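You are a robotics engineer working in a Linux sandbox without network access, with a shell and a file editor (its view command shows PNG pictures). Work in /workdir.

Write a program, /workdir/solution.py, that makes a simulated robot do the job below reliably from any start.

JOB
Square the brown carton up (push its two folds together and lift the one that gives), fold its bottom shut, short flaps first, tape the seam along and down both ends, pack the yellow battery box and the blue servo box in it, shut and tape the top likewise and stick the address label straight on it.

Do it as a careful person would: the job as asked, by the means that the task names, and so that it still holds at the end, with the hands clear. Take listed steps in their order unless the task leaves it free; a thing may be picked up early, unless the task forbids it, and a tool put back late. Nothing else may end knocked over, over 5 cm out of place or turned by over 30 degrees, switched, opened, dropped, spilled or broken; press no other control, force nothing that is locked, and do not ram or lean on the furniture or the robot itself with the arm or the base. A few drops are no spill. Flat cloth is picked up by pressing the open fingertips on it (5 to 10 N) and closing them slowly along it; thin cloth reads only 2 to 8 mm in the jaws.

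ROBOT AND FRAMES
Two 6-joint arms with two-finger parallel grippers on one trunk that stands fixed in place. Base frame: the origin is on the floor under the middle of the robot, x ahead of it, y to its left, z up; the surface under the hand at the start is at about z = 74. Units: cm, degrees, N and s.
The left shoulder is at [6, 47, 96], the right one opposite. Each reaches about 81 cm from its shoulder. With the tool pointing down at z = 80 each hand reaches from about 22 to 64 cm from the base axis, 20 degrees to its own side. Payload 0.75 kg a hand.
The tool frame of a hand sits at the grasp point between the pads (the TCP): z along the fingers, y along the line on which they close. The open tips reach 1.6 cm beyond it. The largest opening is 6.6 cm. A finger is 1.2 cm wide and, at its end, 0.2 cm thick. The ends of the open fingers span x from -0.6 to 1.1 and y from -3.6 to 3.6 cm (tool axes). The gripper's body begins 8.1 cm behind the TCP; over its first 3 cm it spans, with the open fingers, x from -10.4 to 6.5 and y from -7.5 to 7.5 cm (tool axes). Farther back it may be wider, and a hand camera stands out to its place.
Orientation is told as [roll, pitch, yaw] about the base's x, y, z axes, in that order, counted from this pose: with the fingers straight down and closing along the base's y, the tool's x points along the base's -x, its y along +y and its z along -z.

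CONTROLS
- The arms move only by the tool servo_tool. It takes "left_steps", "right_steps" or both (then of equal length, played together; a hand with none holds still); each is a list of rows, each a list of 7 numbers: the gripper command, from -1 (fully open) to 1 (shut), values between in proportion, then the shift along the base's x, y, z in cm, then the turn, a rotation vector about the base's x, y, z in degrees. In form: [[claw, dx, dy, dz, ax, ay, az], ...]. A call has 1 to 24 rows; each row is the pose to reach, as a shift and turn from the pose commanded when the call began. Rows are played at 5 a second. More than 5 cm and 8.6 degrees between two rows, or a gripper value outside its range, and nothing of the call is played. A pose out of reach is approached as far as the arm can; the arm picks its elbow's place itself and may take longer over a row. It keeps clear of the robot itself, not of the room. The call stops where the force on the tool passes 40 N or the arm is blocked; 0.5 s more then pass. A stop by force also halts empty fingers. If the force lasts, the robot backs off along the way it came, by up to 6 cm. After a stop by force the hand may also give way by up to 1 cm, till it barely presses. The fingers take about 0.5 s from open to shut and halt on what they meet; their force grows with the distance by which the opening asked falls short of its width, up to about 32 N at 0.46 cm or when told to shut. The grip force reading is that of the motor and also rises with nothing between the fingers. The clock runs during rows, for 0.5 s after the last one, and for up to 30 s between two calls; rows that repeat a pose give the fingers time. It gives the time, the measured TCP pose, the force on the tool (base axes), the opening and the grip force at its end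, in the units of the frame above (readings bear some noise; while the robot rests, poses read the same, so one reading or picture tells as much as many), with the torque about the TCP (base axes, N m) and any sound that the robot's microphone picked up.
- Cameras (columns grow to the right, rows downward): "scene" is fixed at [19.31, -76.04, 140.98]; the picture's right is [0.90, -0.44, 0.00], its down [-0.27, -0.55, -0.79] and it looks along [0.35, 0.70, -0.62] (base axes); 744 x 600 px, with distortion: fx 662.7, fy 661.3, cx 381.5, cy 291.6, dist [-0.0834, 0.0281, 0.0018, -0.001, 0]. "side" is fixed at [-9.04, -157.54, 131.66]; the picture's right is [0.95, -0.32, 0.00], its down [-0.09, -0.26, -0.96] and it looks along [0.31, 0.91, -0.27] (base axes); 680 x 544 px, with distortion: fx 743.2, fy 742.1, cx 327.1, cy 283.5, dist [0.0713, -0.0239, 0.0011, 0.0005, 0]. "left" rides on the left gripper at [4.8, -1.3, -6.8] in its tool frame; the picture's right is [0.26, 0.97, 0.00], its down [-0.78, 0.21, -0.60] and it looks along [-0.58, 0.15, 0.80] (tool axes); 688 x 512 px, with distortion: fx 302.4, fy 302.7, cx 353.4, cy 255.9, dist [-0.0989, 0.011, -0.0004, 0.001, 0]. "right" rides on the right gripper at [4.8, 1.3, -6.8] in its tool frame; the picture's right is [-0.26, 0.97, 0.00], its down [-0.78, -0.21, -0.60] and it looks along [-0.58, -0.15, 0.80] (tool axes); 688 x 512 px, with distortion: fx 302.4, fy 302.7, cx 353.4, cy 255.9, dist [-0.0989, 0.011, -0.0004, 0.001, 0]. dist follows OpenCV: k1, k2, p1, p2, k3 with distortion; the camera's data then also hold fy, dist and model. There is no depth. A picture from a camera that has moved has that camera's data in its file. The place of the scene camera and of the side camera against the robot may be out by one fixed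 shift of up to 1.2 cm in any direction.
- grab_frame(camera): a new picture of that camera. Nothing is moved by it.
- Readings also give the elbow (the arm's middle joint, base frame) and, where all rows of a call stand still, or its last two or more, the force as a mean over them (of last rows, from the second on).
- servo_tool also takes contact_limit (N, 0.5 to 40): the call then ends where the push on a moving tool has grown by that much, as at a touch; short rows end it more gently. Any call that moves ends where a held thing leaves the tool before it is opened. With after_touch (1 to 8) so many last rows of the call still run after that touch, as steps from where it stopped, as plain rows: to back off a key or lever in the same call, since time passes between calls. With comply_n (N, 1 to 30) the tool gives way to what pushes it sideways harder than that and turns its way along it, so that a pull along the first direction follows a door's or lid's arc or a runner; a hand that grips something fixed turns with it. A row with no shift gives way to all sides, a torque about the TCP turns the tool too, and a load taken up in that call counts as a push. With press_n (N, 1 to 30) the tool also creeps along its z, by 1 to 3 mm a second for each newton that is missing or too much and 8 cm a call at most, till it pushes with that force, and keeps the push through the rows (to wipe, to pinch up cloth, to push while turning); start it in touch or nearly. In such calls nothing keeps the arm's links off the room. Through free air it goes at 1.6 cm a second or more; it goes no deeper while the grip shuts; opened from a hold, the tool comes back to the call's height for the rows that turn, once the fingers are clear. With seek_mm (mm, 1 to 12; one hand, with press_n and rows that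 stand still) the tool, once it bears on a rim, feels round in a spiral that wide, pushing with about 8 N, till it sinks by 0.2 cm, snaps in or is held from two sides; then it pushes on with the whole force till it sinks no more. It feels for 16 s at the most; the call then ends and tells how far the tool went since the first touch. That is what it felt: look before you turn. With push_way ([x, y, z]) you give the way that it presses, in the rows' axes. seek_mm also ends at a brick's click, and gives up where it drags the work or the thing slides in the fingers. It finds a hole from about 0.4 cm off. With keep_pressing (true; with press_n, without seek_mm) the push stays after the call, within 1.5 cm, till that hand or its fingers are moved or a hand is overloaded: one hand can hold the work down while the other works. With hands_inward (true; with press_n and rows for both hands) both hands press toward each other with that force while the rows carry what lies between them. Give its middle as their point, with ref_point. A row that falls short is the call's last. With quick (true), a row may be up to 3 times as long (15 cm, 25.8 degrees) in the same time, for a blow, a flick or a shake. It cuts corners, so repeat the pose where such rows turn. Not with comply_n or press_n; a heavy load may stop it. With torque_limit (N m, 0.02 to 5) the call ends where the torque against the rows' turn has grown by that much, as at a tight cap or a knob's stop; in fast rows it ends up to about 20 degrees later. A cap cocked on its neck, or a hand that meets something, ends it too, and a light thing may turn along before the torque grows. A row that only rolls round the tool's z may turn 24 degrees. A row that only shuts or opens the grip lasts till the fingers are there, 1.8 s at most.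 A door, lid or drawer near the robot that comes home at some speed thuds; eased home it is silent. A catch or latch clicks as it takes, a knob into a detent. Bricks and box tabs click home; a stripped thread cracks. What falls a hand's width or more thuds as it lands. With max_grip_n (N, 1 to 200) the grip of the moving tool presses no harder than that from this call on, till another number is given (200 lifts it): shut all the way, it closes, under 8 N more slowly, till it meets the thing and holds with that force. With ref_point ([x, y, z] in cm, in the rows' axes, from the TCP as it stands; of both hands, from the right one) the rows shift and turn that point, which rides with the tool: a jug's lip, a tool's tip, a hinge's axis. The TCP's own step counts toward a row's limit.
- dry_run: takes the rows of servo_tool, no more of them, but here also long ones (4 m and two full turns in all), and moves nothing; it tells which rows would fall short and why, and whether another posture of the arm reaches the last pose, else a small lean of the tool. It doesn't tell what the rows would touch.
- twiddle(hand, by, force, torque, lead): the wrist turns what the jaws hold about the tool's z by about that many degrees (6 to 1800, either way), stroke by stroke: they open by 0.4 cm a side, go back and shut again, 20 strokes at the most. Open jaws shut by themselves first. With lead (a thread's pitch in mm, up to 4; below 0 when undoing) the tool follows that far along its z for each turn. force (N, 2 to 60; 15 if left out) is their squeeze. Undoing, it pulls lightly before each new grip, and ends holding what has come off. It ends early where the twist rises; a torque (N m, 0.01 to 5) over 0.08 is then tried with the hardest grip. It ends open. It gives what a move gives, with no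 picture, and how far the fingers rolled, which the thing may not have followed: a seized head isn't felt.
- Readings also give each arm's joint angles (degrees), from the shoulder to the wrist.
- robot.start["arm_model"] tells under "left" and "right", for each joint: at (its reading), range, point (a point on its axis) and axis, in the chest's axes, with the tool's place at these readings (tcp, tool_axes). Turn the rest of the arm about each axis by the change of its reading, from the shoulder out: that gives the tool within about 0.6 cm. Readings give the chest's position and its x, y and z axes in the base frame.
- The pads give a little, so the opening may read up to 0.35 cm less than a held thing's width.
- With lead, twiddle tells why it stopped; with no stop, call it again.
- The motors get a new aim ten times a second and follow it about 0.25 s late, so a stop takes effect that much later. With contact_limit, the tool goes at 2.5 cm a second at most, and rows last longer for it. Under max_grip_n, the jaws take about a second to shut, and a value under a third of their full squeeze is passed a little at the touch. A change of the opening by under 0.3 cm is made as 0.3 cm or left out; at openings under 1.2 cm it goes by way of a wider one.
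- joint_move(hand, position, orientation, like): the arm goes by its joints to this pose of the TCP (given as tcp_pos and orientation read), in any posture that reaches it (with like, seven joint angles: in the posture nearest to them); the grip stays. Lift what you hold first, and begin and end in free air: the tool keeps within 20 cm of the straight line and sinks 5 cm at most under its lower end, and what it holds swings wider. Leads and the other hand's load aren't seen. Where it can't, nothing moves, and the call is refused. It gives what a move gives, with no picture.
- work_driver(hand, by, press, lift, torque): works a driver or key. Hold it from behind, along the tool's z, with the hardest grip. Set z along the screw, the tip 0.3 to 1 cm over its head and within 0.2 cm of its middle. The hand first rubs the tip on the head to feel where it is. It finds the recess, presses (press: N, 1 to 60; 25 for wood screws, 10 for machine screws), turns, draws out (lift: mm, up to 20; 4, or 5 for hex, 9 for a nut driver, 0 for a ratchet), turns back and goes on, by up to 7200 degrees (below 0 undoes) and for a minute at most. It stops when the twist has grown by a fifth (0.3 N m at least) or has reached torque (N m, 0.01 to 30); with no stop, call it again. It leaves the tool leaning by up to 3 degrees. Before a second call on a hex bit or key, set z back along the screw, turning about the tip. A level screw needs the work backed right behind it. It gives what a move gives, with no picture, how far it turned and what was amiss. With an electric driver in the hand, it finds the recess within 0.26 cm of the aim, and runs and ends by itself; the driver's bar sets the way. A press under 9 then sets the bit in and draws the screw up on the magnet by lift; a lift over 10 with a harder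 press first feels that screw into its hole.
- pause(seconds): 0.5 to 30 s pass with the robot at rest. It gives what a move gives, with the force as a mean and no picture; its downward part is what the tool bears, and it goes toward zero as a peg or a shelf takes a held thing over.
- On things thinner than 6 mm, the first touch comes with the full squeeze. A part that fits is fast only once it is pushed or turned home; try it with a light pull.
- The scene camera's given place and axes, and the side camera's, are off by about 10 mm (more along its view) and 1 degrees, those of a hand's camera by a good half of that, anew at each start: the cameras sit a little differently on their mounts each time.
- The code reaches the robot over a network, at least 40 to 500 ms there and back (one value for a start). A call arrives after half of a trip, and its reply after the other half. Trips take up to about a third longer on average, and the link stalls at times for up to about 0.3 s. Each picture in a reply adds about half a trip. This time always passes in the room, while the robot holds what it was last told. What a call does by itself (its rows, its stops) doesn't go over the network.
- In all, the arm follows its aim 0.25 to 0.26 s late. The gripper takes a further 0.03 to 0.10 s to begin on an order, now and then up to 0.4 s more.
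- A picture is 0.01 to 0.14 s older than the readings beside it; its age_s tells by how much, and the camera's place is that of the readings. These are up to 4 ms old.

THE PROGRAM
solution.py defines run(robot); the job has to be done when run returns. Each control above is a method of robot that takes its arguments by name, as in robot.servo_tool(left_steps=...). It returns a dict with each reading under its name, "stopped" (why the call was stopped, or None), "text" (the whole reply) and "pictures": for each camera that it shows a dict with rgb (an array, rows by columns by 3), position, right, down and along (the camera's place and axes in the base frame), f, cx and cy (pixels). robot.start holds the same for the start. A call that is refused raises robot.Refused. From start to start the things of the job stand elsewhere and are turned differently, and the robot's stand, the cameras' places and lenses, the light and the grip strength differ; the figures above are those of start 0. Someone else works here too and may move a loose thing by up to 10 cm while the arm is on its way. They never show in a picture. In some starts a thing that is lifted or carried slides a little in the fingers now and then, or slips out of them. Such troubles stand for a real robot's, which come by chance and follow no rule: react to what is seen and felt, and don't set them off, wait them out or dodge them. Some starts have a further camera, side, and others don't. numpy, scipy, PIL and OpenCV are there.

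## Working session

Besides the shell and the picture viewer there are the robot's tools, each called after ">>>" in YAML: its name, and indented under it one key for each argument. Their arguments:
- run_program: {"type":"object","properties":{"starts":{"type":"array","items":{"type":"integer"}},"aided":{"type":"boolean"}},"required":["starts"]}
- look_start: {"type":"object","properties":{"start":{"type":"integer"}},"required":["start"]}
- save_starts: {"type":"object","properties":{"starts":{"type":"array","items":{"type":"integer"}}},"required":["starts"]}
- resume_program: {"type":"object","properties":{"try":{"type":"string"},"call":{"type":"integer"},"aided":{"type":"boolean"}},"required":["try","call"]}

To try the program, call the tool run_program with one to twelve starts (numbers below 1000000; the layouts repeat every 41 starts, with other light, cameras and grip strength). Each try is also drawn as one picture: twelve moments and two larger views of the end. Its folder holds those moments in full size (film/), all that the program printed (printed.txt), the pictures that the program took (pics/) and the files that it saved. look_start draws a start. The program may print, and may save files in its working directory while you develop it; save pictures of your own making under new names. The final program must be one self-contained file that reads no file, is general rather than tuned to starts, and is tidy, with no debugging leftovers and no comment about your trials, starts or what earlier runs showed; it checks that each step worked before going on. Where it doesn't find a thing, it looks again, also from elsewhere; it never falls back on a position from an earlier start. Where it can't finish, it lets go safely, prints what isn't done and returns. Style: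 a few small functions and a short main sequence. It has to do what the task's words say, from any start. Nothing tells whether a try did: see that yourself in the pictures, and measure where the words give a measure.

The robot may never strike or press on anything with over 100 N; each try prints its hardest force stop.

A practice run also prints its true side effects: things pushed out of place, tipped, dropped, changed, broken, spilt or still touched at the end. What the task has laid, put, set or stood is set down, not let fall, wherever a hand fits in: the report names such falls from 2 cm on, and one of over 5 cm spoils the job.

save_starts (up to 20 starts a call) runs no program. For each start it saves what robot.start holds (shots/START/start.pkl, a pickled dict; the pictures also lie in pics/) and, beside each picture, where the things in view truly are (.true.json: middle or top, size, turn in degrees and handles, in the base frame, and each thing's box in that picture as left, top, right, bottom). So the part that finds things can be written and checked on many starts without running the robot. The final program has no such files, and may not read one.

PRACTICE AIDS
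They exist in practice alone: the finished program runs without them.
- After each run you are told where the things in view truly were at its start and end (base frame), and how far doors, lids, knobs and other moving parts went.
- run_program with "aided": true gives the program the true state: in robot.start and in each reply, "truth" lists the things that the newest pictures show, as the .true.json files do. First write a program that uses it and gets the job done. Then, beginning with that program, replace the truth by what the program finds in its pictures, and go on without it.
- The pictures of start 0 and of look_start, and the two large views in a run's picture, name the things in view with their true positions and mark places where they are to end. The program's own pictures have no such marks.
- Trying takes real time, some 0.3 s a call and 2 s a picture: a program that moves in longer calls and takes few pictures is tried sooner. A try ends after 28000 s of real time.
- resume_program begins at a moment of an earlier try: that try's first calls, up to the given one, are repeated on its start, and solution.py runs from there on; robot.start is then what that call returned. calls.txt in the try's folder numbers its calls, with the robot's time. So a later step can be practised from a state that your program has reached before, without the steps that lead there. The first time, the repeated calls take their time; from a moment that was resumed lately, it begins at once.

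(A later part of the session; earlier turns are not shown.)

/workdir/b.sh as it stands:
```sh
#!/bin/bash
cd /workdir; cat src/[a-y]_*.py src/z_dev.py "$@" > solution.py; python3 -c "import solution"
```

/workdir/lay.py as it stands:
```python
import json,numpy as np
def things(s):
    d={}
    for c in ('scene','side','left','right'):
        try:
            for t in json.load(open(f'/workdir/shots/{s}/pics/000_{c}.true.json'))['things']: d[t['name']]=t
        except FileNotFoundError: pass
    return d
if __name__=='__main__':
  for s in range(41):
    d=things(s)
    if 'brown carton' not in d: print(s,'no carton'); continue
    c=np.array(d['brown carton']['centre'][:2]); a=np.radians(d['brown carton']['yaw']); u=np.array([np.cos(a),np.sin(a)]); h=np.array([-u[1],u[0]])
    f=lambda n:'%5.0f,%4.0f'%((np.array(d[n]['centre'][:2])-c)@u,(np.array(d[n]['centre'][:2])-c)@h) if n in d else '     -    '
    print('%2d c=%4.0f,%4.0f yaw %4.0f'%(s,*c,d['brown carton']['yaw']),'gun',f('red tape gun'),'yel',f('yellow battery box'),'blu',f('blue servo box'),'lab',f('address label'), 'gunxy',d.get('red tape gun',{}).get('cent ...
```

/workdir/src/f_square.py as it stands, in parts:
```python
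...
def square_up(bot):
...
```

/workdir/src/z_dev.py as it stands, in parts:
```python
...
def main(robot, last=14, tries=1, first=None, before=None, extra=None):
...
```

```bash
cd /workdir && cat src/i_pack.py src/j_label.py
```

```text
# ---------------------------------------------------------------- turning the carton over and packing it

def clamping(bot, frame, height, half, lean, roll):
    """Both hands' poses with their open fingertips that far from a middle, rolled about the line between them."""
    goals = {}
    for arm, out in ((bot.L, frame.v), (bot.R, -frame.v)):
        R = tool(-out, np.cross(turn(frame.v, 10 - roll) @ UP, out)) @ turn(Y, -lean * np.sign(cos(roll)))
        goals[arm] = frame.at(0, 0, height) + (half + extent(R, OPEN, -out)) * out, R, OPEN
    return goals


def roll_over(bot, carton):
    """Both hands take the carton by its long walls and roll it, low over the table, onto its taped bottom."""
    def go(*stops, **options):
        poses = [clamping(bot, *stop) for stop in stops]
        bot.check(bot.go({arm: [goals[arm] for goals in poses] for arm in bot.arms}, **options))
        ct(bot, stops[-1])  #DEV

    u, v = feeder_corners(bot, carton.pose).T
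    shift, high, low = np.clip(u[v < 28].min(initial=9) - 3, -4, 0), 10.2, UPRIGHT + FLAP - 10.2
    start = Frame(np.r_[carton.at(shift, 0, 0)[:2], carton.pose[2]])
    end = Frame((min(36, feeder_corners(bot, (0, 0, 0))[:, 0].min() - 9.5), -15, 0))
    rise(bot, *bot.arms, height=99)
    bot.travel(clamping(bot, start, 24, 11, 8, 0))
    bot.reach({arm: [goal] for arm, goal in clamping(bot, start, high, 9, 8, 0).items()}, step=1.5)
    for half in np.arange(7.2, 5.5, -0.25):
        go((start, high, half, 8, 0), step=0.6)
        if (bot.L.force - bot.R.force) @ carton.v / 2 > 13:
            break
    else:
        raise Trouble('the carton is not between the hands')
    go((start, 12, half, 8, 0), (end, 14, half, 0, 0), step=1, sweep=3)
    go(*[(end, np.interp(a, (0, 45, 135, 180), (14, 17, 14, 9)), half, 0, a) for a in range(15, 181, 15)])
    shot(bot, 'rolled', ('side',))  #DEV
    bot.places['carton'], bot.rim, bot.flaps = np.r_[end.at(shift, 0, 0)[:2], 0], UPRIGHT, np.zeros(4)
    bot.taped = False
    go((end, low + 1.5, half, 10, 180), (end, low, half, 10, 180), step=0.7)
    go((end, low, 7.6, 14, 180), (end, low + 1, 10, 25, 180), step=0.7)
    go((end, 25, 13, 25, 180), free=True)


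def turn_over(bot):
    if bot.rim == ON_FLAPS:
        roll_over(bot, see_standing(bot))
    stand_aside(bot, *bot.arms)
    place_carton(bot, see_standing(bot), SHORT_WAY)


PACKED = {'yellow': (0.7, CARD), 'blue': (1.8, CARD + 3.5)}     # place across the carton, and height
PACK_GRIP, PACK_LEAN = 3.2, -24                                 # so the hand fits between the flaps


def lies_ready(bot, colour):
    dx, dy, turned = bot.places[colour] - bot.parking[colour]
    return np.hypot(dx, dy) < 3 and abs(wrap(turned, 180)) < 25


def plan_packing(bot, colour, foot):
    if not lies_ready(bot, colour):
        raise Trouble(f'the {colour} box does not lie ready')
    (x, y, way), wanted = bot.places[colour], bot.parking[colour][2]
    return bot.R, Frame((x, y, wanted + wrap(way - wanted, 180))), (PACK_LEAN, PACK_GRIP - PACKED[colour][0]), 0


def see_slip(view, colour, hold):
    """How far the box has slid along itself and upward in the fingers, and how far it has tipped."""
    (p, R), (p0, R0) = view.hand, box_hold(Frame((0, 0, 0)), colour, 0, *hold)
    faces = block(BOXES[colour]) + TABLE * UP - p0
    x, score = fit([view], lambda x: np.array([p + (faces @ turn(Y, k[3]).T + k[:3]) @ R0 @ R.T for k in x]),
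                   np.zeros(4), (0.5, 0.1, 0.4, 6), 1500, 0.3)
    print('   slip', x, round(score, 2))  #DEV
    return x[0], x[2], x[3]


def lower_box(bot, carton, colour, hold):
    """Carries the box over the flaps and down to its place in the carton, and lets go."""
    def packed(height):
        return box_hold(Frame(np.r_[carton.at(0, v, 0)[:2], carton.pose[2] + 90]), colour, foot + height, *hold)

    arm, (v, foot) = bot.R, PACKED[colour]
    p, R = packed(18.5 - foot)
    bot.check(bot.go({arm: [(point(arm.aim + 0.1 * (p - arm.aim), p[2]),), (p, R)]}, free=True))
    along, up, tipped = see_slip(photo(bot, arm), colour, hold)
    if abs(along) > 0.8 or abs(tipped) > 15 or arm.width < 2:
        raise Trouble(f'the {colour} box has slipped')
    bot.reach({arm: [packed(17.5 - foot)]})
    why = bot.go({arm: [packed(-up)]}, step=0.8)
    bt(bot, colour, 'down')  #DEV
    if why or arm.p[2] - arm.aim[2] > 0.8:
        bot.go({arm: [packed(18.5 - foot)]}, step=1.2, free=True)
        raise Trouble(f'the {colour} box does not go down to its place')
    bot.grip(arm, BOXES[colour][1] + 1.4)
    bot.check(bot.go({arm: [packed(17 - foot)]}, step=1.2, free=True))


def is_packed(bot, colour):
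    carton, foot = Frame(bot.places['carton']), PACKED[colour][1]
    make_way(bot, bot.R)
    pose = find_box(look(bot, bot.R, carton.at(0, 0, foot + 3), 28 - foot), colour, foot)
    print('   packed at', None if pose is None else carton.local(point(pose, 0)), pose)  #DEV
    return pose is not None and np.all(np.abs(carton.local(point(pose, 0))[:2]) < (5, 4))


def pack_box(bot, colour):
    carton = place_carton(bot, see_standing(bot), SHORT_WAY)
    if bot.places[colour] is None and is_packed(bot, colour):
        return
    if bot.places[colour] is None or not lies_ready(bot, colour):
        park_box(bot, colour)
    arm, hold = pick_box(bot, colour, 0.0, plan_packing)
    start = arm.aim, arm.aim_R
    try:
        lower_box(bot, carton, colour, hold)
    except Trouble:
        if arm.width > 2 and arm.grip == SHUT:
            bot.go({arm: [(point(start[0], arm.aim[2]), start[1]), (start[0] - 4.3 * UP,)]}, step=1.5)
        raise
    bot.places[colour] = None
    if not is_packed(bot, colour):
        raise Trouble(f'the {colour} box is not in the carton')


def pack_yellow(bot):
    pack_box(bot, 'yellow')


def pack_blue(bot):
    pack_box(bot, 'blue')


# ---------------------------------------------------------------- the label

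LABEL_GRIP = 3.9        # from its middle toward the end that stands out of the feeder


def take_label(bot):
    """The left fingers pinch the label's free end and draw it off its backing."""
    arm, label = bot.L, locate(bot, 'label')
    R = arm.easier(label.at(0, -LABEL_GRIP, 7.5), blade(label.v, 18))
    bot.travel({arm: (label.at(0, -11, 17), R, 3)})
    bot.reach({arm: [(label.at(0, -8, 7.9),)]})
    label = confirm(bot, arm, lambda x: placed(FEEDER, x), label)
    bot.reach({arm: [(label.at(0, -7, 7.8),), (label.at(0, -LABEL_GRIP, 7.8),)]}, step=0.6)
    bot.grip(arm, SHUT)
    lt(bot, 'shut')  #DEV
    bot.check(bot.go({arm: [(label.at(0, v, height),) for v, height in ((-6, 8.7), (-11, 11), (-14, 14), (-16, 20))]},
                     step=0.6, free=True))
    arm.busy = True


def see_label_hang(bot):
    """How far the label has slid across and along the left fingers, and how far it has turned between them."""
    def shape(x):
        faces = []
        for across, along, turned, droop in x:
            side, ahead, flat = (R @ turn(Y, turned)).T[[0, 2, 1]]
            fold = p + (across - 3.8) * side + (along + LABEL_GRIP - 1.9) * ahead
            faces.append([face(fold, 7.6 * side, -3.8 * ahead),
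                          face(fold, 7.6 * side, 7.6 * (cos(droop) * ahead - np.sign(flat[2]) * sin(droop) * flat))])
        return np.array(faces)

    views = look(bot, bot.R, bot.L.p + 4 * bot.L.R[:, 2], 25, [-0.5, 0.4, -1], [-0.1, 0.8, -1])
    p, R = bot.L.p, bot.L.R
    x, score = fit(views, shape, (0, 0, 0, 14), (0.6, 0.5, 8, 8), 1000, 0.6)
    print('   hang', x, round(score, 2))  #DEV
    cv2.imwrite('hang.png', np.hstack([draw(v, shape(x[None])[0]) for v in views]))  #DEV
    if score < 0.6:
        raise Trouble('the label is not in the fingers')
    return x[:3]


def dabbing(carton, u, gap, opening):
    return carton.at(u, 0, carton.rim + gap), turn(UP, carton.pose[2]) @ DOWN, opening


def lay_label(bot, carton):
    """The label's far end goes down first. The right hand holds it down while the left one slips out from under it."""
    def holding(angle, back=0.0, opening=SHUT):
        p = carton.at(5.7 - (5.5 + LABEL_GRIP) * cos(angle), 0, carton.rim + (5.5 + LABEL_GRIP) * sin(angle))
        return p - nominal @ [across, 0, along] - back * axes[:, 2], axes, opening

    L, R = bot.arms
    axes = nominal = min((blade(carton.u, 36) @ roll for roll in (np.eye(3), FLIP)), key=lambda a: -a[:, 0] @ L.R[:, 0])
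    across = along = 0
    stand_aside(bot, R)
    bot.reach({L: [(point(holding(65)[0], L.aim[2]), axes), holding(65)]}, step=1.5)
    across, along, turned = see_label_hang(bot)
    axes = nominal @ turn(Y, -turned)
    bot.travel({R: (carton.at(6, -8, carton.rim + 12), *dabbing(carton, 0, 0, 4)[1:])})
    bot.reach({L: [holding(60)]})
    bot.check(bot.go({L: [holding(a) for a in range(55, 10, -5)] + [holding(8)]}, step=0.4))
    lt(bot, 'laid', ('side',))  #DEV
    bot.reach({R: [dabbing(carton, 3.8, 5, 4), dabbing(carton, 3.8, 1.2, 4)]})
    bot.check(bot.go({R: [dabbing(carton, u, gap, 4) for u, gap in ((3.8, -0.5), (3.8, 1.2), (0.6, 1.2), (0.6, -0.5))]},
                     step=0.5))
    lt(bot, 'held', ('side',))  #DEV
    bot.check(bot.go({L: [holding(8, 0, 1), holding(8, 0, 1), holding(8, 4, 1)]}, step=0.4))
    lt(bot, 'out', ('side',))  #DEV
    L.busy = False
    bot.check(bot.move(L, L.aim + 12 * carton.v + 8 * UP, free=True))
    stand_aside(bot, L)
    bot.check(bot.move(R, R.aim + 3 * UP, free=True))


def smooth_label(bot, label):
    """Both fingertips press the label down all over, from its middle outward."""
    arm = bot.R
    bot.reach({arm: [dabbing(label, 0, 4, 2), dabbing(label, 0, 0.5, 2)]})
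    bot.check(bot.move(arm, *dabbing(label, 0, -0.1, 2), step=0.5))
    bot.bear(arm, 12)
    depth = label.local(arm.aim)[2] - label.rim
    for opening, u in itertools.product((2, 5.6), (0, -2.5, -4.7, 2.5, 4.7)):
        bot.check(bot.go({arm: [(point(arm.aim, TABLE + label.rim + 1.8),), dabbing(label, u, 1.8, opening),
                                dabbing(label, u, depth, opening)]}, step=0.8))
        tr(bot, 'dab')  #DEV
    rise(bot, arm)


def see_stuck_label(bot, carton):
    """The label's place on the carton, told like the carton's own; None if it is not there."""
    make_way(bot, bot.R)
    views = look(bot, bot.R, carton.at(0, 0, carton.rim), 24, 0.2 * carton.v - UP)
    pose, score = fit(views, lambda x: placed(block((11.4, 7.6, carton.rim))[:1], x), carton.pose, (1.5, 1, 6), 2000, 0.6)
    print('   stuck', carton.local(point(pose, 0))[:2], round(pose[2] - carton.pose[2], 1), round(score, 2))  #DEV
    return Carton(np.r_[pose, 90, carton.flaps], carton.rim) if score > 0.9 else None


def stick_label(bot):
    carton = see_standing(bot)
    label = see_stuck_label(bot, carton)
    if label is None:
        take_label(bot)
        ck(bot, 'mid')  #DEV
        carton = see_standing(bot)
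        lay_label(bot, carton)
        label = see_stuck_label(bot, carton)
    if label is None:
        raise Trouble('the label is not on the carton')
    smooth_label(bot, label)
    if abs(label.pose[2] - carton.pose[2]) > 8:
        print('The label is not straight.')
```

```bash
cd /workdir && cat > e.py <<'EOF'
def run(robot):
    main(robot, last=14, tries=2)
EOF
./b.sh e.py && python3 lay.py | head -50
```

```text
 0 c=  38, -13 yaw  -77 gun      -     yel   -20,  10 blu   -18,  -4 lab   -16,  20 gunxy [0, 0]
 1 c=  44,   3 yaw  -99 gun    30,  12 yel   -18,  -2 blu   -22, -14 lab   -22,  11 gunxy [51.0, -29.2]
 2 c=  41,  -9 yaw  -98 gun      -     yel   -26,  -5 blu   -18, -15 lab   -25,  12 gunxy [0, 0]
 3 c=  43,  -8 yaw  -84 gun      -     yel   -25,  -1 blu   -25, -10 lab   -21,  16 gunxy [0, 0]
 4 c=  44,  -9 yaw -113 gun      -     yel   -19, -13 blu    -9, -20 lab   -24,   1 gunxy [0, 0]
 5 c=  43, -22 yaw  -83 gun    30,   1 yel   -25,   5 blu   -17,  -7 lab   -20,  14 gunxy [48.1, -51.9]
 6 c=  46,  -5 yaw -105 gun    31,  10 yel   -20,  -8 blu   -19, -18 lab   -24,   1 gunxy [47.6, -37.6]
 7 c=  37, -10 yaw  -95 gun      -     yel   -22,   7 blu   -19,  -5 lab   -18,  19 gunxy [0, 0]
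 8 c=  51,  -6 yaw  -93 gun      -     yel    -8, -19 blu   -21, -18 lab   -20,   4 gunxy [0, 0]
 9 c=  46, -13 yaw -117 gun    29,  14 yel   -16, -14 blu   -13, -21 lab   -24,  -1 gunxy [45.8, -45.6]
10 c=  43, -15 yaw -101 gun      -     yel   -22,  -8 blu   -14, -16 lab   -25,   5 gunxy [0, 0]
11 c=  37, -12 yaw  -93 gun      -     yel   -21,  10 blu   -17,  -2 lab   -22,  25 gunxy [0, 0]
12 c=  40, -10 yaw  -77 gun      -     yel   -17,   7 blu   -18,  -4 lab   -19,  20 gunxy [0, 0]
13 c=  37,   2 yaw  -90 gun      -     yel   -21,   2 blu   -20,  -7 lab   -17,  15 gunxy [0, 0]
14 c=  45,  -6 yaw -118 gun      -     yel   -22,  -8 blu    -8, -18 lab   -28,   3 gunxy [0, 0]
15 c=  44, -10 yaw  -68 gun      -     yel   -14,  14 blu   -25,   4 lab   -14,  27 gunxy [0, 0]
16 no carton
17 c=  40, -15 yaw  -91 gun    31,   5 yel   -25,   4 blu   -22,  -7 lab   -20,  17 gunxy [44.8, -46.2]
18 c=  41,  -5 yaw  -74 gun      -     yel   -21,   2 blu   -27,   4 lab   -16,  20 gunxy [0, 0]
19 c=  46, -12 yaw -102 gun    31,   6 yel   -19,  -2 blu   -16, -12 lab   -25,  12 gunxy [45.2, -44.3]
20 c=  41, -11 yaw  -86 gun      -     yel   -20,   1 blu   -20,  -8 lab   -19,  14 gunxy [0, 0]
21 c=  41,  -6 yaw  -52 gun      -     yel   -16,  17 blu   -22,   6 lab   -10,  26 gunxy [0, 0]
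22 c=  31, -10 yaw  -81 gun      -     yel   -20,  10 blu   -20,   2 lab   -18,  23 gunxy [0, 0]
23 c=  47, -21 yaw  -91 gun      -     yel   -18,  -2 blu   -17, -13 lab   -23,   7 gunxy [0, 0]
24 c=  49,  -4 yaw -136 gun      -     yel   -10, -21 blu    -3, -29 lab   -19,  -8 gunxy [0, 0]
25 c=  34, -13 yaw  -53 gun      -     yel   -11,  17 blu   -18,   7 lab    -6,  25 gunxy [0, 0]
26 c=  48,  -4 yaw  -90 gun      -     yel   -23,  -9 blu   -15,  -9 lab   -22,  15 gunxy [0, 0]
27 c=  43, -14 yaw  -90 gun      -     yel   -18,   1 blu   -18, -11 lab   -22,  15 gunxy [0, 0]
28 c=  41, -12 yaw  -74 gun      -     yel   -18,   7 blu   -20,  -4 lab   -14,  23 gunxy [0, 0]
29 c=  47, -12 yaw -117 gun    30,  15 yel   -15, -11 blu    -9, -20 lab   -25,   6 gunxy [47.0, -45.4]
30 c=  37,   3 yaw  -75 gun      -     yel   -18,  13 blu   -16,   5 lab   -11,  24 gunxy [0, 0]
31 c=  50,  -3 yaw  -90 gun    35,  -2 yel   -12, -14 blu   -21, -14 lab   -19,   6 gunxy [47.7, -37.3]
32 c=  43, -14 yaw  -90 gun      -     yel   -18,   4 blu   -24,  -9 lab   -22,  15 gunxy [0, 0]
33 c=  43, -14 yaw  -86 gun      -     yel   -22,   6 blu   -15, -11 lab   -21,  22 gunxy [0, 0]
34 c=  28,  -4 yaw  -86 gun      -     yel   -18,  12 blu     2,  21 lab   -22,  25 gunxy [0, 0]
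35 c=  47, -16 yaw  -87 gun      -     yel   -16,  -9 blu   -26, -12 lab   -22,   8 gunxy [0, 0]
36 c=  43, -14 yaw  -78 gun      -     yel   -21,  12 blu   -19,   2 lab   -18,  24 gunxy [0, 0]
37 c=  41, -15 yaw  -89 gun    30,   3 yel   -19,   3 blu   -16,  -9 lab   -23,  19 gunxy [44.9, -44.7]
38 c=  39,   1 yaw -100 gun      -     yel   -16,   8 blu    -1,  20 lab   -20,  16 gunxy [0, 0]
39 c=  41, -11 yaw  -80 gun      -     yel   -20,   7 blu   -22,  -6 lab   -14,  19 gunxy [0, 0]
40 c=  45,  -6 yaw  -70 gun      -     yel   -22,   4 blu   -24,  -4 lab   -18,  15 gunxy [0, 0]
```

>>> run_program:
  starts: [38,13,16,24]
  aided: true

```text
start 38: the program ran to its end; ended at 2275 s after 1045 calls; force stops 1, the hardest at 44 N; side effects: none; picture: runs/113_start38/film.png
truly, at the start (base frame, cm): brown carton middle [39.0, 0.8, 74.2], turned -100.0 degrees; yellow battery box middle [49.6, 15.2, 75.7], turned -89.0 degrees; brown carton inside top [35.1, 1.5, 81.3], turned -100.0 degrees; blue servo box middle [59.3, -1.3, 75.4], turned 58.0 degrees; address label middle [58.0, 18.0, 81.5], turned -90.0 degrees; brown carton back wall middle [36.6, -13.0, 75.1], turned to 178.0 degrees (shut 90.0, open 0.0); brown carton back bottom flap middle [28.6, -11.6, 75.1], turned to 0.0 degrees (shut 90.0, open 0.0); brown carton right wall middle [36.0, -16.0, 74.4], turned to 2.0 degrees (shut 90.0, open 0.0); brown carton right bottom flap middle [28.4, -14.6, 74.4], turned to -0.0 degrees (shut 90.0, open 0.0); brown carton back top flap middle [44.6, -14.4, 75.1], turned to 0.0 degrees (shut 90.0, open 0.0); brown carton right top flap middle [43.7, -17.3, 74.4], turned to -0.0 degrees (shut 90.0, open 0.0); brown carton front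 bottom flap middle [31.0, 2.2, 74.2], turned to 0.0 degrees (shut 90.0, open 0.0); brown carton left wall middle [39.5, 3.7, 74.8], turned to 2.0 degrees (shut 90.0, open 0.0); brown carton left bottom flap middle [31.9, 5.1, 74.8], turned to 0.0 degrees (shut 90.0, open 0.0); brown carton front top flap middle [47.0, -0.6, 74.2], turned to 0.0 degrees (shut 90.0, open 0.0); brown carton left top flap middle [47.2, 2.4, 74.8], turned to 0.0 degrees (shut 90.0, open 0.0)
truly, at the end (base frame, cm): brown carton middle [34.9, -19.2, 78.7], turned 159.0 degrees; address label middle [36.5, -12.3, 83.5], turned -111.0 degrees; red tape gun middle [43.6, -38.4, 76.9], turned 5.0 degrees
truly, parts that move: brown carton back wall turns from 90 (shut) to 0 (open) degrees: 178 at the start, 45 to 178 on the way, 92.8 at the end; brown carton back bottom flap turns from 90 (shut) to 0 (open) degrees: 0 at the start, -51.2 to 90.7 on the way, 90 at the end; brown carton right wall turns from 90 (shut) to 0 (open) degrees: 2 at the start, 2 to 135 on the way, 87.2 at the end; brown carton right bottom flap turns from 90 (shut) to 0 (open) degrees: -0 at the start, -0.9 to 171.1 on the way, 96.3 at the end; brown carton back top flap turns from 90 (shut) to 0 (open) degrees: 0 at the start, -3.5 to 90.4 on the way, 90.4 at the end; brown carton right top flap turns from 90 (shut) to 0 (open) degrees: -0 at the start, -0 to 167.5 on the way, 92.1 at the end; brown carton front bottom flap turns from 90 (shut) to 0 (open) degrees: 0 at the start, -1 to 90.8 on the way, 90 at the end; brown carton left wall turns from 90 (shut) to 0 (open) degrees: 2 at the start, 2 to 135 on the way, 87.2 at the end

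start 13: the program ran to its end; ended at 2641 s after 1085 calls; force stops 1, the hardest at 42 N; side effects: none; picture: runs/113_start13/film.png
truly, at the start (base frame, cm): brown carton middle [37.1, 2.3, 74.2], turned -90.0 degrees; yellow battery box middle [39.3, 23.6, 75.7], turned -106.0 degrees; brown carton inside top [33.2, 2.3, 81.3], turned -90.0 degrees; blue servo box middle [30.3, 22.1, 75.4], turned 24.0 degrees; address label middle [51.9, 19.0, 81.5], turned -102.0 degrees; brown carton back bottom flap middle [29.0, -11.7, 75.1], turned to 0.0 degrees (shut 90.0, open 0.0); brown carton back wall middle [37.1, -11.7, 75.1], turned to 178.0 degrees (shut 90.0, open 0.0); brown carton right bottom flap middle [29.4, -14.7, 74.4], turned to -0.0 degrees (shut 90.0, open 0.0); brown carton front bottom flap middle [29.0, 2.3, 74.2], turned to 0.0 degrees (shut 90.0, open 0.0); brown carton left bottom flap middle [29.4, 5.3, 74.8], turned to 0.0 degrees (shut 90.0, open 0.0); brown carton right wall middle [37.2, -14.8, 74.4], turned to 2.0 degrees (shut 90.0, open 0.0); brown carton left wall middle [37.1, 5.3, 74.8], turned to 2.0 degrees (shut 90.0, open 0.0); brown carton back top flap middle [45.3, -11.7, 75.1], turned to 0.0 degrees (shut 90.0, open 0.0); brown carton right top flap middle [44.9, -14.7, 74.4], turned to -0.0 degrees (shut 90.0, open 0.0); brown carton front top flap middle [45.3, 2.3, 74.2], turned to 0.0 degrees (shut 90.0, open 0.0); brown carton left top flap middle [44.9, 5.3, 74.8], turned to 0.0 degrees (shut 90.0, open 0.0)
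truly, at the end (base frame, cm): brown carton middle [34.8, -19.7, 78.7], turned 158.0 degrees; address label middle [36.8, -12.8, 83.5], turned -113.0 degrees; red tape gun middle [42.8, -32.0, 76.9], turned -3.0 degrees; brown carton front top flap middle [36.2, -16.4, 83.3], turned to 90.6 degrees (shut 90.0, open 0.0); label feeder middle [54.4, 18.5, 77.7], turned -102.0 degrees
truly, parts that move: brown carton back bottom flap turns from 90 (shut) to 0 (open) degrees: 0 at the start, -48.3 to 90.5 on the way, 90 at the end; brown carton back wall turns from 90 (shut) to 0 (open) degrees: 178 at the start, 45 to 178 on the way, 92.8 at the end; brown carton right bottom flap turns from 90 (shut) to 0 (open) degrees: -0 at the start, -0.4 to 169.4 on the way, 93.6 at the end; brown carton front bottom flap turns from 90 (shut) to 0 (open) degrees: 0 at the start, -0.1 to 90.9 on the way, 90 at the end; brown carton left bottom flap turns from 90 (shut) to 0 (open) degrees: 0 at the start, -0.3 to 171.6 on the way, 96.1 at the end; brown carton right wall turns from 90 (shut) to 0 (open) degrees: 2 at the start, 2 to 135 on the way, 87.2 at the end; brown carton left wall turns from 90 (shut) to 0 (open) degrees: 2 at the start, 2 to 135 on the way, 87.2 at the end; brown carton back top flap turns from 90 (shut) to 0 (open) degrees: 0 at the start, -2.1 to 90.5 on the way, 90.5 at the end

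start 16: the program ran to its end; ended at 441 s after 188 calls; force stops 0; side effects: none; picture: runs/113_start16/film.png
truly, at the start (base frame, cm): yellow battery box middle [35.3, -0.9, 75.7], turned -176.0 degrees; brown carton inside top [45.8, -17.5, 81.3], turned -101.0 degrees; blue servo box middle [35.6, 8.6, 75.4], turned -177.0 degrees; address label middle [48.7, 1.2, 81.5], turned -98.0 degrees; brown carton back wall middle [47.1, -32.0, 75.1], turned to 178.0 degrees (shut 90.0, open 0.0); brown carton back bottom flap middle [39.1, -30.5, 75.1], turned to 0.0 degrees (shut 90.0, open 0.0); brown carton right wall middle [46.6, -35.0, 74.4], turned to 2.0 degrees (shut 90.0, open 0.0); brown carton right bottom flap middle [39.0, -33.5, 74.4], turned to -0.0 degrees (shut 90.0, open 0.0); label feeder middle [51.2, 0.9, 77.7], turned -98.0 degrees; brown carton back top flap middle [55.1, -33.5, 75.1], turned to 0.0 degrees (shut 90.0, open 0.0); brown carton right top flap middle [54.2, -36.4, 74.4], turned to -0.0 degrees (shut 90.0, open 0.0); red tape gun middle [43.5, -51.2, 76.9], turned 7.0 degrees; brown carton front bottom flap middle [41.7, -16.7, 74.2], turned to 0.0 degrees (shut 90.0, open 0.0); brown carton left wall middle [50.3, -15.3, 74.8], turned to 2.0 degrees (shut 90.0, open 0.0); brown carton left bottom flap middle [42.7, -13.9, 74.8], turned to 0.0 degrees (shut 90.0, open 0.0); brown carton front top flap middle [57.7, -19.8, 74.2], turned to 0.0 degrees (shut 90.0, open 0.0)
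truly, at the end (base frame, cm): yellow battery box middle [46.8, -49.5, 75.7], turned -160.0 degrees; brown carton inside top [32.8, -19.8, 81.3], turned -61.0 degrees; blue servo box middle [34.1, -49.2, 75.4], turned 84.0 degrees; address label middle [48.7, 1.2, 81.5], turned -98.0 degrees; brown carton back bottom flap middle [35.9, -34.1, 75.1], turned to 0.0 degrees (shut 90.0, open 0.0); brown carton front bottom flap middle [29.2, -21.9, 74.2], turned to 0.0 degrees (shut 90.0, open 0.0); brown carton right bottom flap middle [37.7, -36.6, 74.4], turned to -0.0 degrees (shut 90.0, open 0.0); brown carton left bottom flap middle [28.0, -19.0, 74.8], turned to 0.0 degrees (shut 90.0, open 0.0); brown carton back wall middle [43.0, -30.2, 75.1], turned to 178.0 degrees (shut 90.0, open 0.0); brown carton right wall middle [44.5, -32.8, 74.4], turned to 2.0 degrees (shut 90.0, open 0.0); brown carton left wall middle [34.8, -15.3, 74.8], turned to 2.0 degrees (shut 90.0, open 0.0); brown carton back top flap middle [50.2, -26.2, 75.1], turned to 0.0 degrees (shut 90.0, open 0.0); brown carton right top flap middle [51.3, -29.1, 74.4], turned to -0.0 degrees (shut 90.0, open 0.0); brown carton front top flap middle [43.4, -14.0, 74.2], turned to 0.0 degrees (shut 90.0, open 0.0); brown carton left top flap middle [41.6, -11.5, 74.8], turned to 0.0 degrees (shut 90.0, open 0.0); red tape gun middle [43.4, -63.8, 76.9], turned 1.0 degrees
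truly, parts that move: brown carton back wall turns from 90 (shut) to 0 (open) degrees: 178 at the start, 178 to 178 on the way, 178 at the end; brown carton back bottom flap turns from 90 (shut) to 0 (open) degrees: 0 at the start, 0 to 0 on the way, 0 at the end; brown carton right wall turns from 90 (shut) to 0 (open) degrees: 2 at the start, 2 to 2 on the way, 2 at the end; brown carton right bottom flap turns from 90 (shut) to 0 (open) degrees: -0 at the start, -0 to -0 on the way, -0 at the end; brown carton back top flap turns from 90 (shut) to 0 (open) degrees: 0 at the start, 0 to 0 on the way, 0 at the end; brown carton right top flap turns from 90 (shut) to 0 (open) degrees: -0 at the start, -0 to -0 on the way, -0 at the end; brown carton front bottom flap turns from 90 (shut) to 0 (open) degrees: 0 at the start, 0 to 0 on the way, 0 at the end; brown carton left wall turns from 90 (shut) to 0 (open) degrees: 2 at the start, 2 to 2 on the way, 2 at the end

start 24: the program ran to its end; ended at 2598 s after 1103 calls; force stops 0; side effects: none; picture: runs/113_start24/film.png
truly, at the start (base frame, cm): brown carton middle [49.4, -4.1, 74.2], turned -136.0 degrees; yellow battery box middle [41.9, 17.4, 75.7], turned 54.0 degrees; brown carton inside top [46.7, -1.2, 81.3], turned -136.0 degrees; blue servo box middle [31.3, 19.2, 75.4], turned 118.0 degrees; address label middle [57.3, 15.2, 81.5], turned -91.0 degrees; brown carton back bottom flap middle [33.8, -8.0, 75.1], turned to 0.0 degrees (shut 90.0, open 0.0); brown carton right bottom flap middle [31.9, -10.4, 74.4], turned to -0.0 degrees (shut 90.0, open 0.0); brown carton back wall middle [39.4, -13.8, 75.1], turned to 178.0 degrees (shut 90.0, open 0.0); brown carton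 right wall middle [37.3, -15.9, 74.4], turned to 2.0 degrees (shut 90.0, open 0.0); brown carton left bottom flap middle [46.2, 3.6, 74.8], turned to 0.0 degrees (shut 90.0, open 0.0); brown carton front bottom flap middle [43.8, 1.8, 74.2], turned to 0.0 degrees (shut 90.0, open 0.0); brown carton back top flap middle [45.1, -19.7, 75.1], turned to 0.0 degrees (shut 90.0, open 0.0); brown carton right top flap middle [42.7, -21.5, 74.4], turned to -0.0 degrees (shut 90.0, open 0.0); label feeder middle [59.9, 15.2, 77.7], turned -91.0 degrees; brown carton left wall middle [51.6, -2.0, 74.8], turned to 2.0 degrees (shut 90.0, open 0.0); brown carton front top flap middle [55.1, -9.9, 74.2], turned to 0.0 degrees (shut 90.0, open 0.0)
truly, at the end (base frame, cm): brown carton middle [34.3, -19.5, 78.7], turned 159.0 degrees; address label middle [36.0, -12.2, 83.5], turned -111.0 degrees; red tape gun middle [48.6, -35.8, 76.9], turned -11.0 degrees
truly, parts that move: brown carton back bottom flap turns from 90 (shut) to 0 (open) degrees: 0 at the start, -47.2 to 90.6 on the way, 90 at the end; brown carton right bottom flap turns from 90 (shut) to 0 (open) degrees: -0 at the start, -1.5 to 172 on the way, 96.8 at the end; brown carton back wall turns from 90 (shut) to 0 (open) degrees: 178 at the start, 45 to 178 on the way, 92.7 at the end; brown carton right wall turns from 90 (shut) to 0 (open) degrees: 2 at the start, 2 to 135 on the way, 87.3 at the end; brown carton left bottom flap turns from 90 (shut) to 0 (open) degrees: 0 at the start, 0 to 169.9 on the way, 93.1 at the end; brown carton front bottom flap turns from 90 (shut) to 0 (open) degrees: 0 at the start, -1.5 to 90.8 on the way, 90 at the end; brown carton back top flap turns from 90 (shut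) to 0 (open) degrees: 0 at the start, -0.6 to 90.6 on the way, 90.5 at the end; brown carton right top flap turns from 90 (shut) to 0 (open) degrees: -0 at the start, -0 to 168.5 on the way, 96.8 at the end
```

```bash
cd /workdir
for s in 38 13 24 16; do echo "### $s"; grep -E "^==|FAILED|GAVE|BUG|END|!\[|^[a-z].* (not|cannot|no) " runs/113_start$s/log.txt | grep -v "heard: rip" | cut -c1-200; done; ls -la --time-style=full-iso runs/113_start*/log.txt
```

```text
### 38
== 0 finding the things (t=0)
== 1 moving the tape gun aside (t=186)
== 2 moving the boxes aside (t=226)
    ![98] stopped in row 3 (right hand): the force on the tool passed its limit at 44 N (the reading
FAILED at ['985 park_boxes', '976 park_box', '949 put_box', '295 check']
== 3 squaring the carton up (t=542)
== 4 standing it up (t=771)
== 5 folding the short bottom flaps (t=825)
    ![398] stopped in row 1 (left hand): the held thing left the tool; the commanded pose is now the  stopped in row 1 (left hand): the held thing left the tool; the commanded pose is now the measured
    ![412] stopped in row 2 (right hand): the held thing left the tool; the commanded pose is now the stopped in row 2 (right hand): the held thing left the tool; the commanded pose is now the measure
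    ![413] stopped in row 1 (right hand): the held thing left the tool; the commanded pose is now the stopped in row 1 (right hand): the held thing left the tool; the commanded pose is now the measure
== 6 shutting and taping the bottom (t=947)
    ![556]  heard: snap
== 7 turning the carton over (t=1276)
== 8 packing the yellow box (t=1412)
== 9 packing the blue box (t=1483)
== 10 folding the short top flaps (t=1551)
== 11 shutting and taping the top (t=1670)
    ![888]  heard: snap, rip
    ![894]  heard: snap
== 12 sticking the label on (t=2003)
== 13 putting the tape gun back (t=2226)
== 14 taking the hands away (t=2265)
END
### 13
== 0 finding the things (t=0)
== 1 moving the tape gun aside (t=209)
== 2 moving the boxes aside (t=257)
the yellow box is not in the fingers
FAILED at ['985 park_boxes', '973 park_box', '933 pick_box']
== 3 squaring the carton up (t=604)
    ![255] stopped in row 5 (right hand): the force on the tool passed its limit at 42 N (the reading
FAILED at ['1171 square_up', '1104 prise_open', '1059 lift_flap', '327 feel', '295 check']
== 4 standing it up (t=940)
== 5 folding the short bottom flaps (t=1001)
    ![432] stopped in row 2 (left hand): the held thing left the tool; the commanded pose is now the  stopped in row 2 (left hand): the held thing left the tool; the commanded pose is now the measured
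== 6 shutting and taping the bottom (t=1139)
    ![590]  heard: snap
== 7 turning the carton over (t=1516)
== 8 packing the yellow box (t=1668)
== 9 packing the blue box (t=1745)
== 10 folding the short top flaps (t=1822)
    ![787] stopped in row 3 (right hand): the held thing left the tool; the commanded pose is now the stopped in row 3 (right hand): the held thing left the tool; the commanded pose is now the measure
== 11 shutting and taping the top (t=1956)
    ![931]  heard: snap
== 12 sticking the label on (t=2338)
== 13 putting the tape gun back (t=2586)
== 14 taking the hands away (t=2630)
END
### 24
== 0 finding the things (t=0)
== 1 moving the tape gun aside (t=203)
== 2 moving the boxes aside (t=249)
== 3 squaring the carton up (t=409)
the carton does not open
FAILED at ['1175 square_up']
== 4 standing it up (t=875)
== 5 folding the short bottom flaps (t=936)
    ![441] stopped in row 2 (right hand): the held thing left the tool; the commanded pose is now the stopped in row 2 (right hand): the held thing left the tool; the commanded pose is now the measure
== 6 shutting and taping the bottom (t=1071)
    ![590]  heard: snap
== 7 turning the carton over (t=1448)
== 8 packing the yellow box (t=1598)
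== 9 packing the blue box (t=1710)
== 10 folding the short top flaps (t=1783)
== 11 shutting and taping the top (t=1920)
    ![955]  heard: snap
== 12 sticking the label on (t=2299)
== 13 putting the tape gun back (t=2544)
== 14 taking the hands away (t=2586)
END
### 16
== 0 finding the things (t=0)
== 1 moving the tape gun aside (t=187)
== 2 moving the boxes aside (t=226)
== 3 squaring the carton up (t=328)
FAILED at ['1171 square_up', '1099 prise_open', '301 travel']
FAILED at ['1171 square_up', '1099 prise_open', '301 travel']
GAVE UP
-rw-r--r-- 1 agent agent 29481 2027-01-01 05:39:12.820168585 +0000 runs/113_start13/log.txt
-rw-r--r-- 1 agent agent  3147 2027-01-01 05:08:41.727984194 +0000 runs/113_start16/log.txt
-rw-r--r-- 1 agent agent 30440 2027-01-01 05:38:29.520343975 +0000 runs/113_start24/log.txt
-rw-r--r-- 1 agent agent 29095 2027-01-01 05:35:29.924441268 +0000 runs/113_start38/log.txt
```

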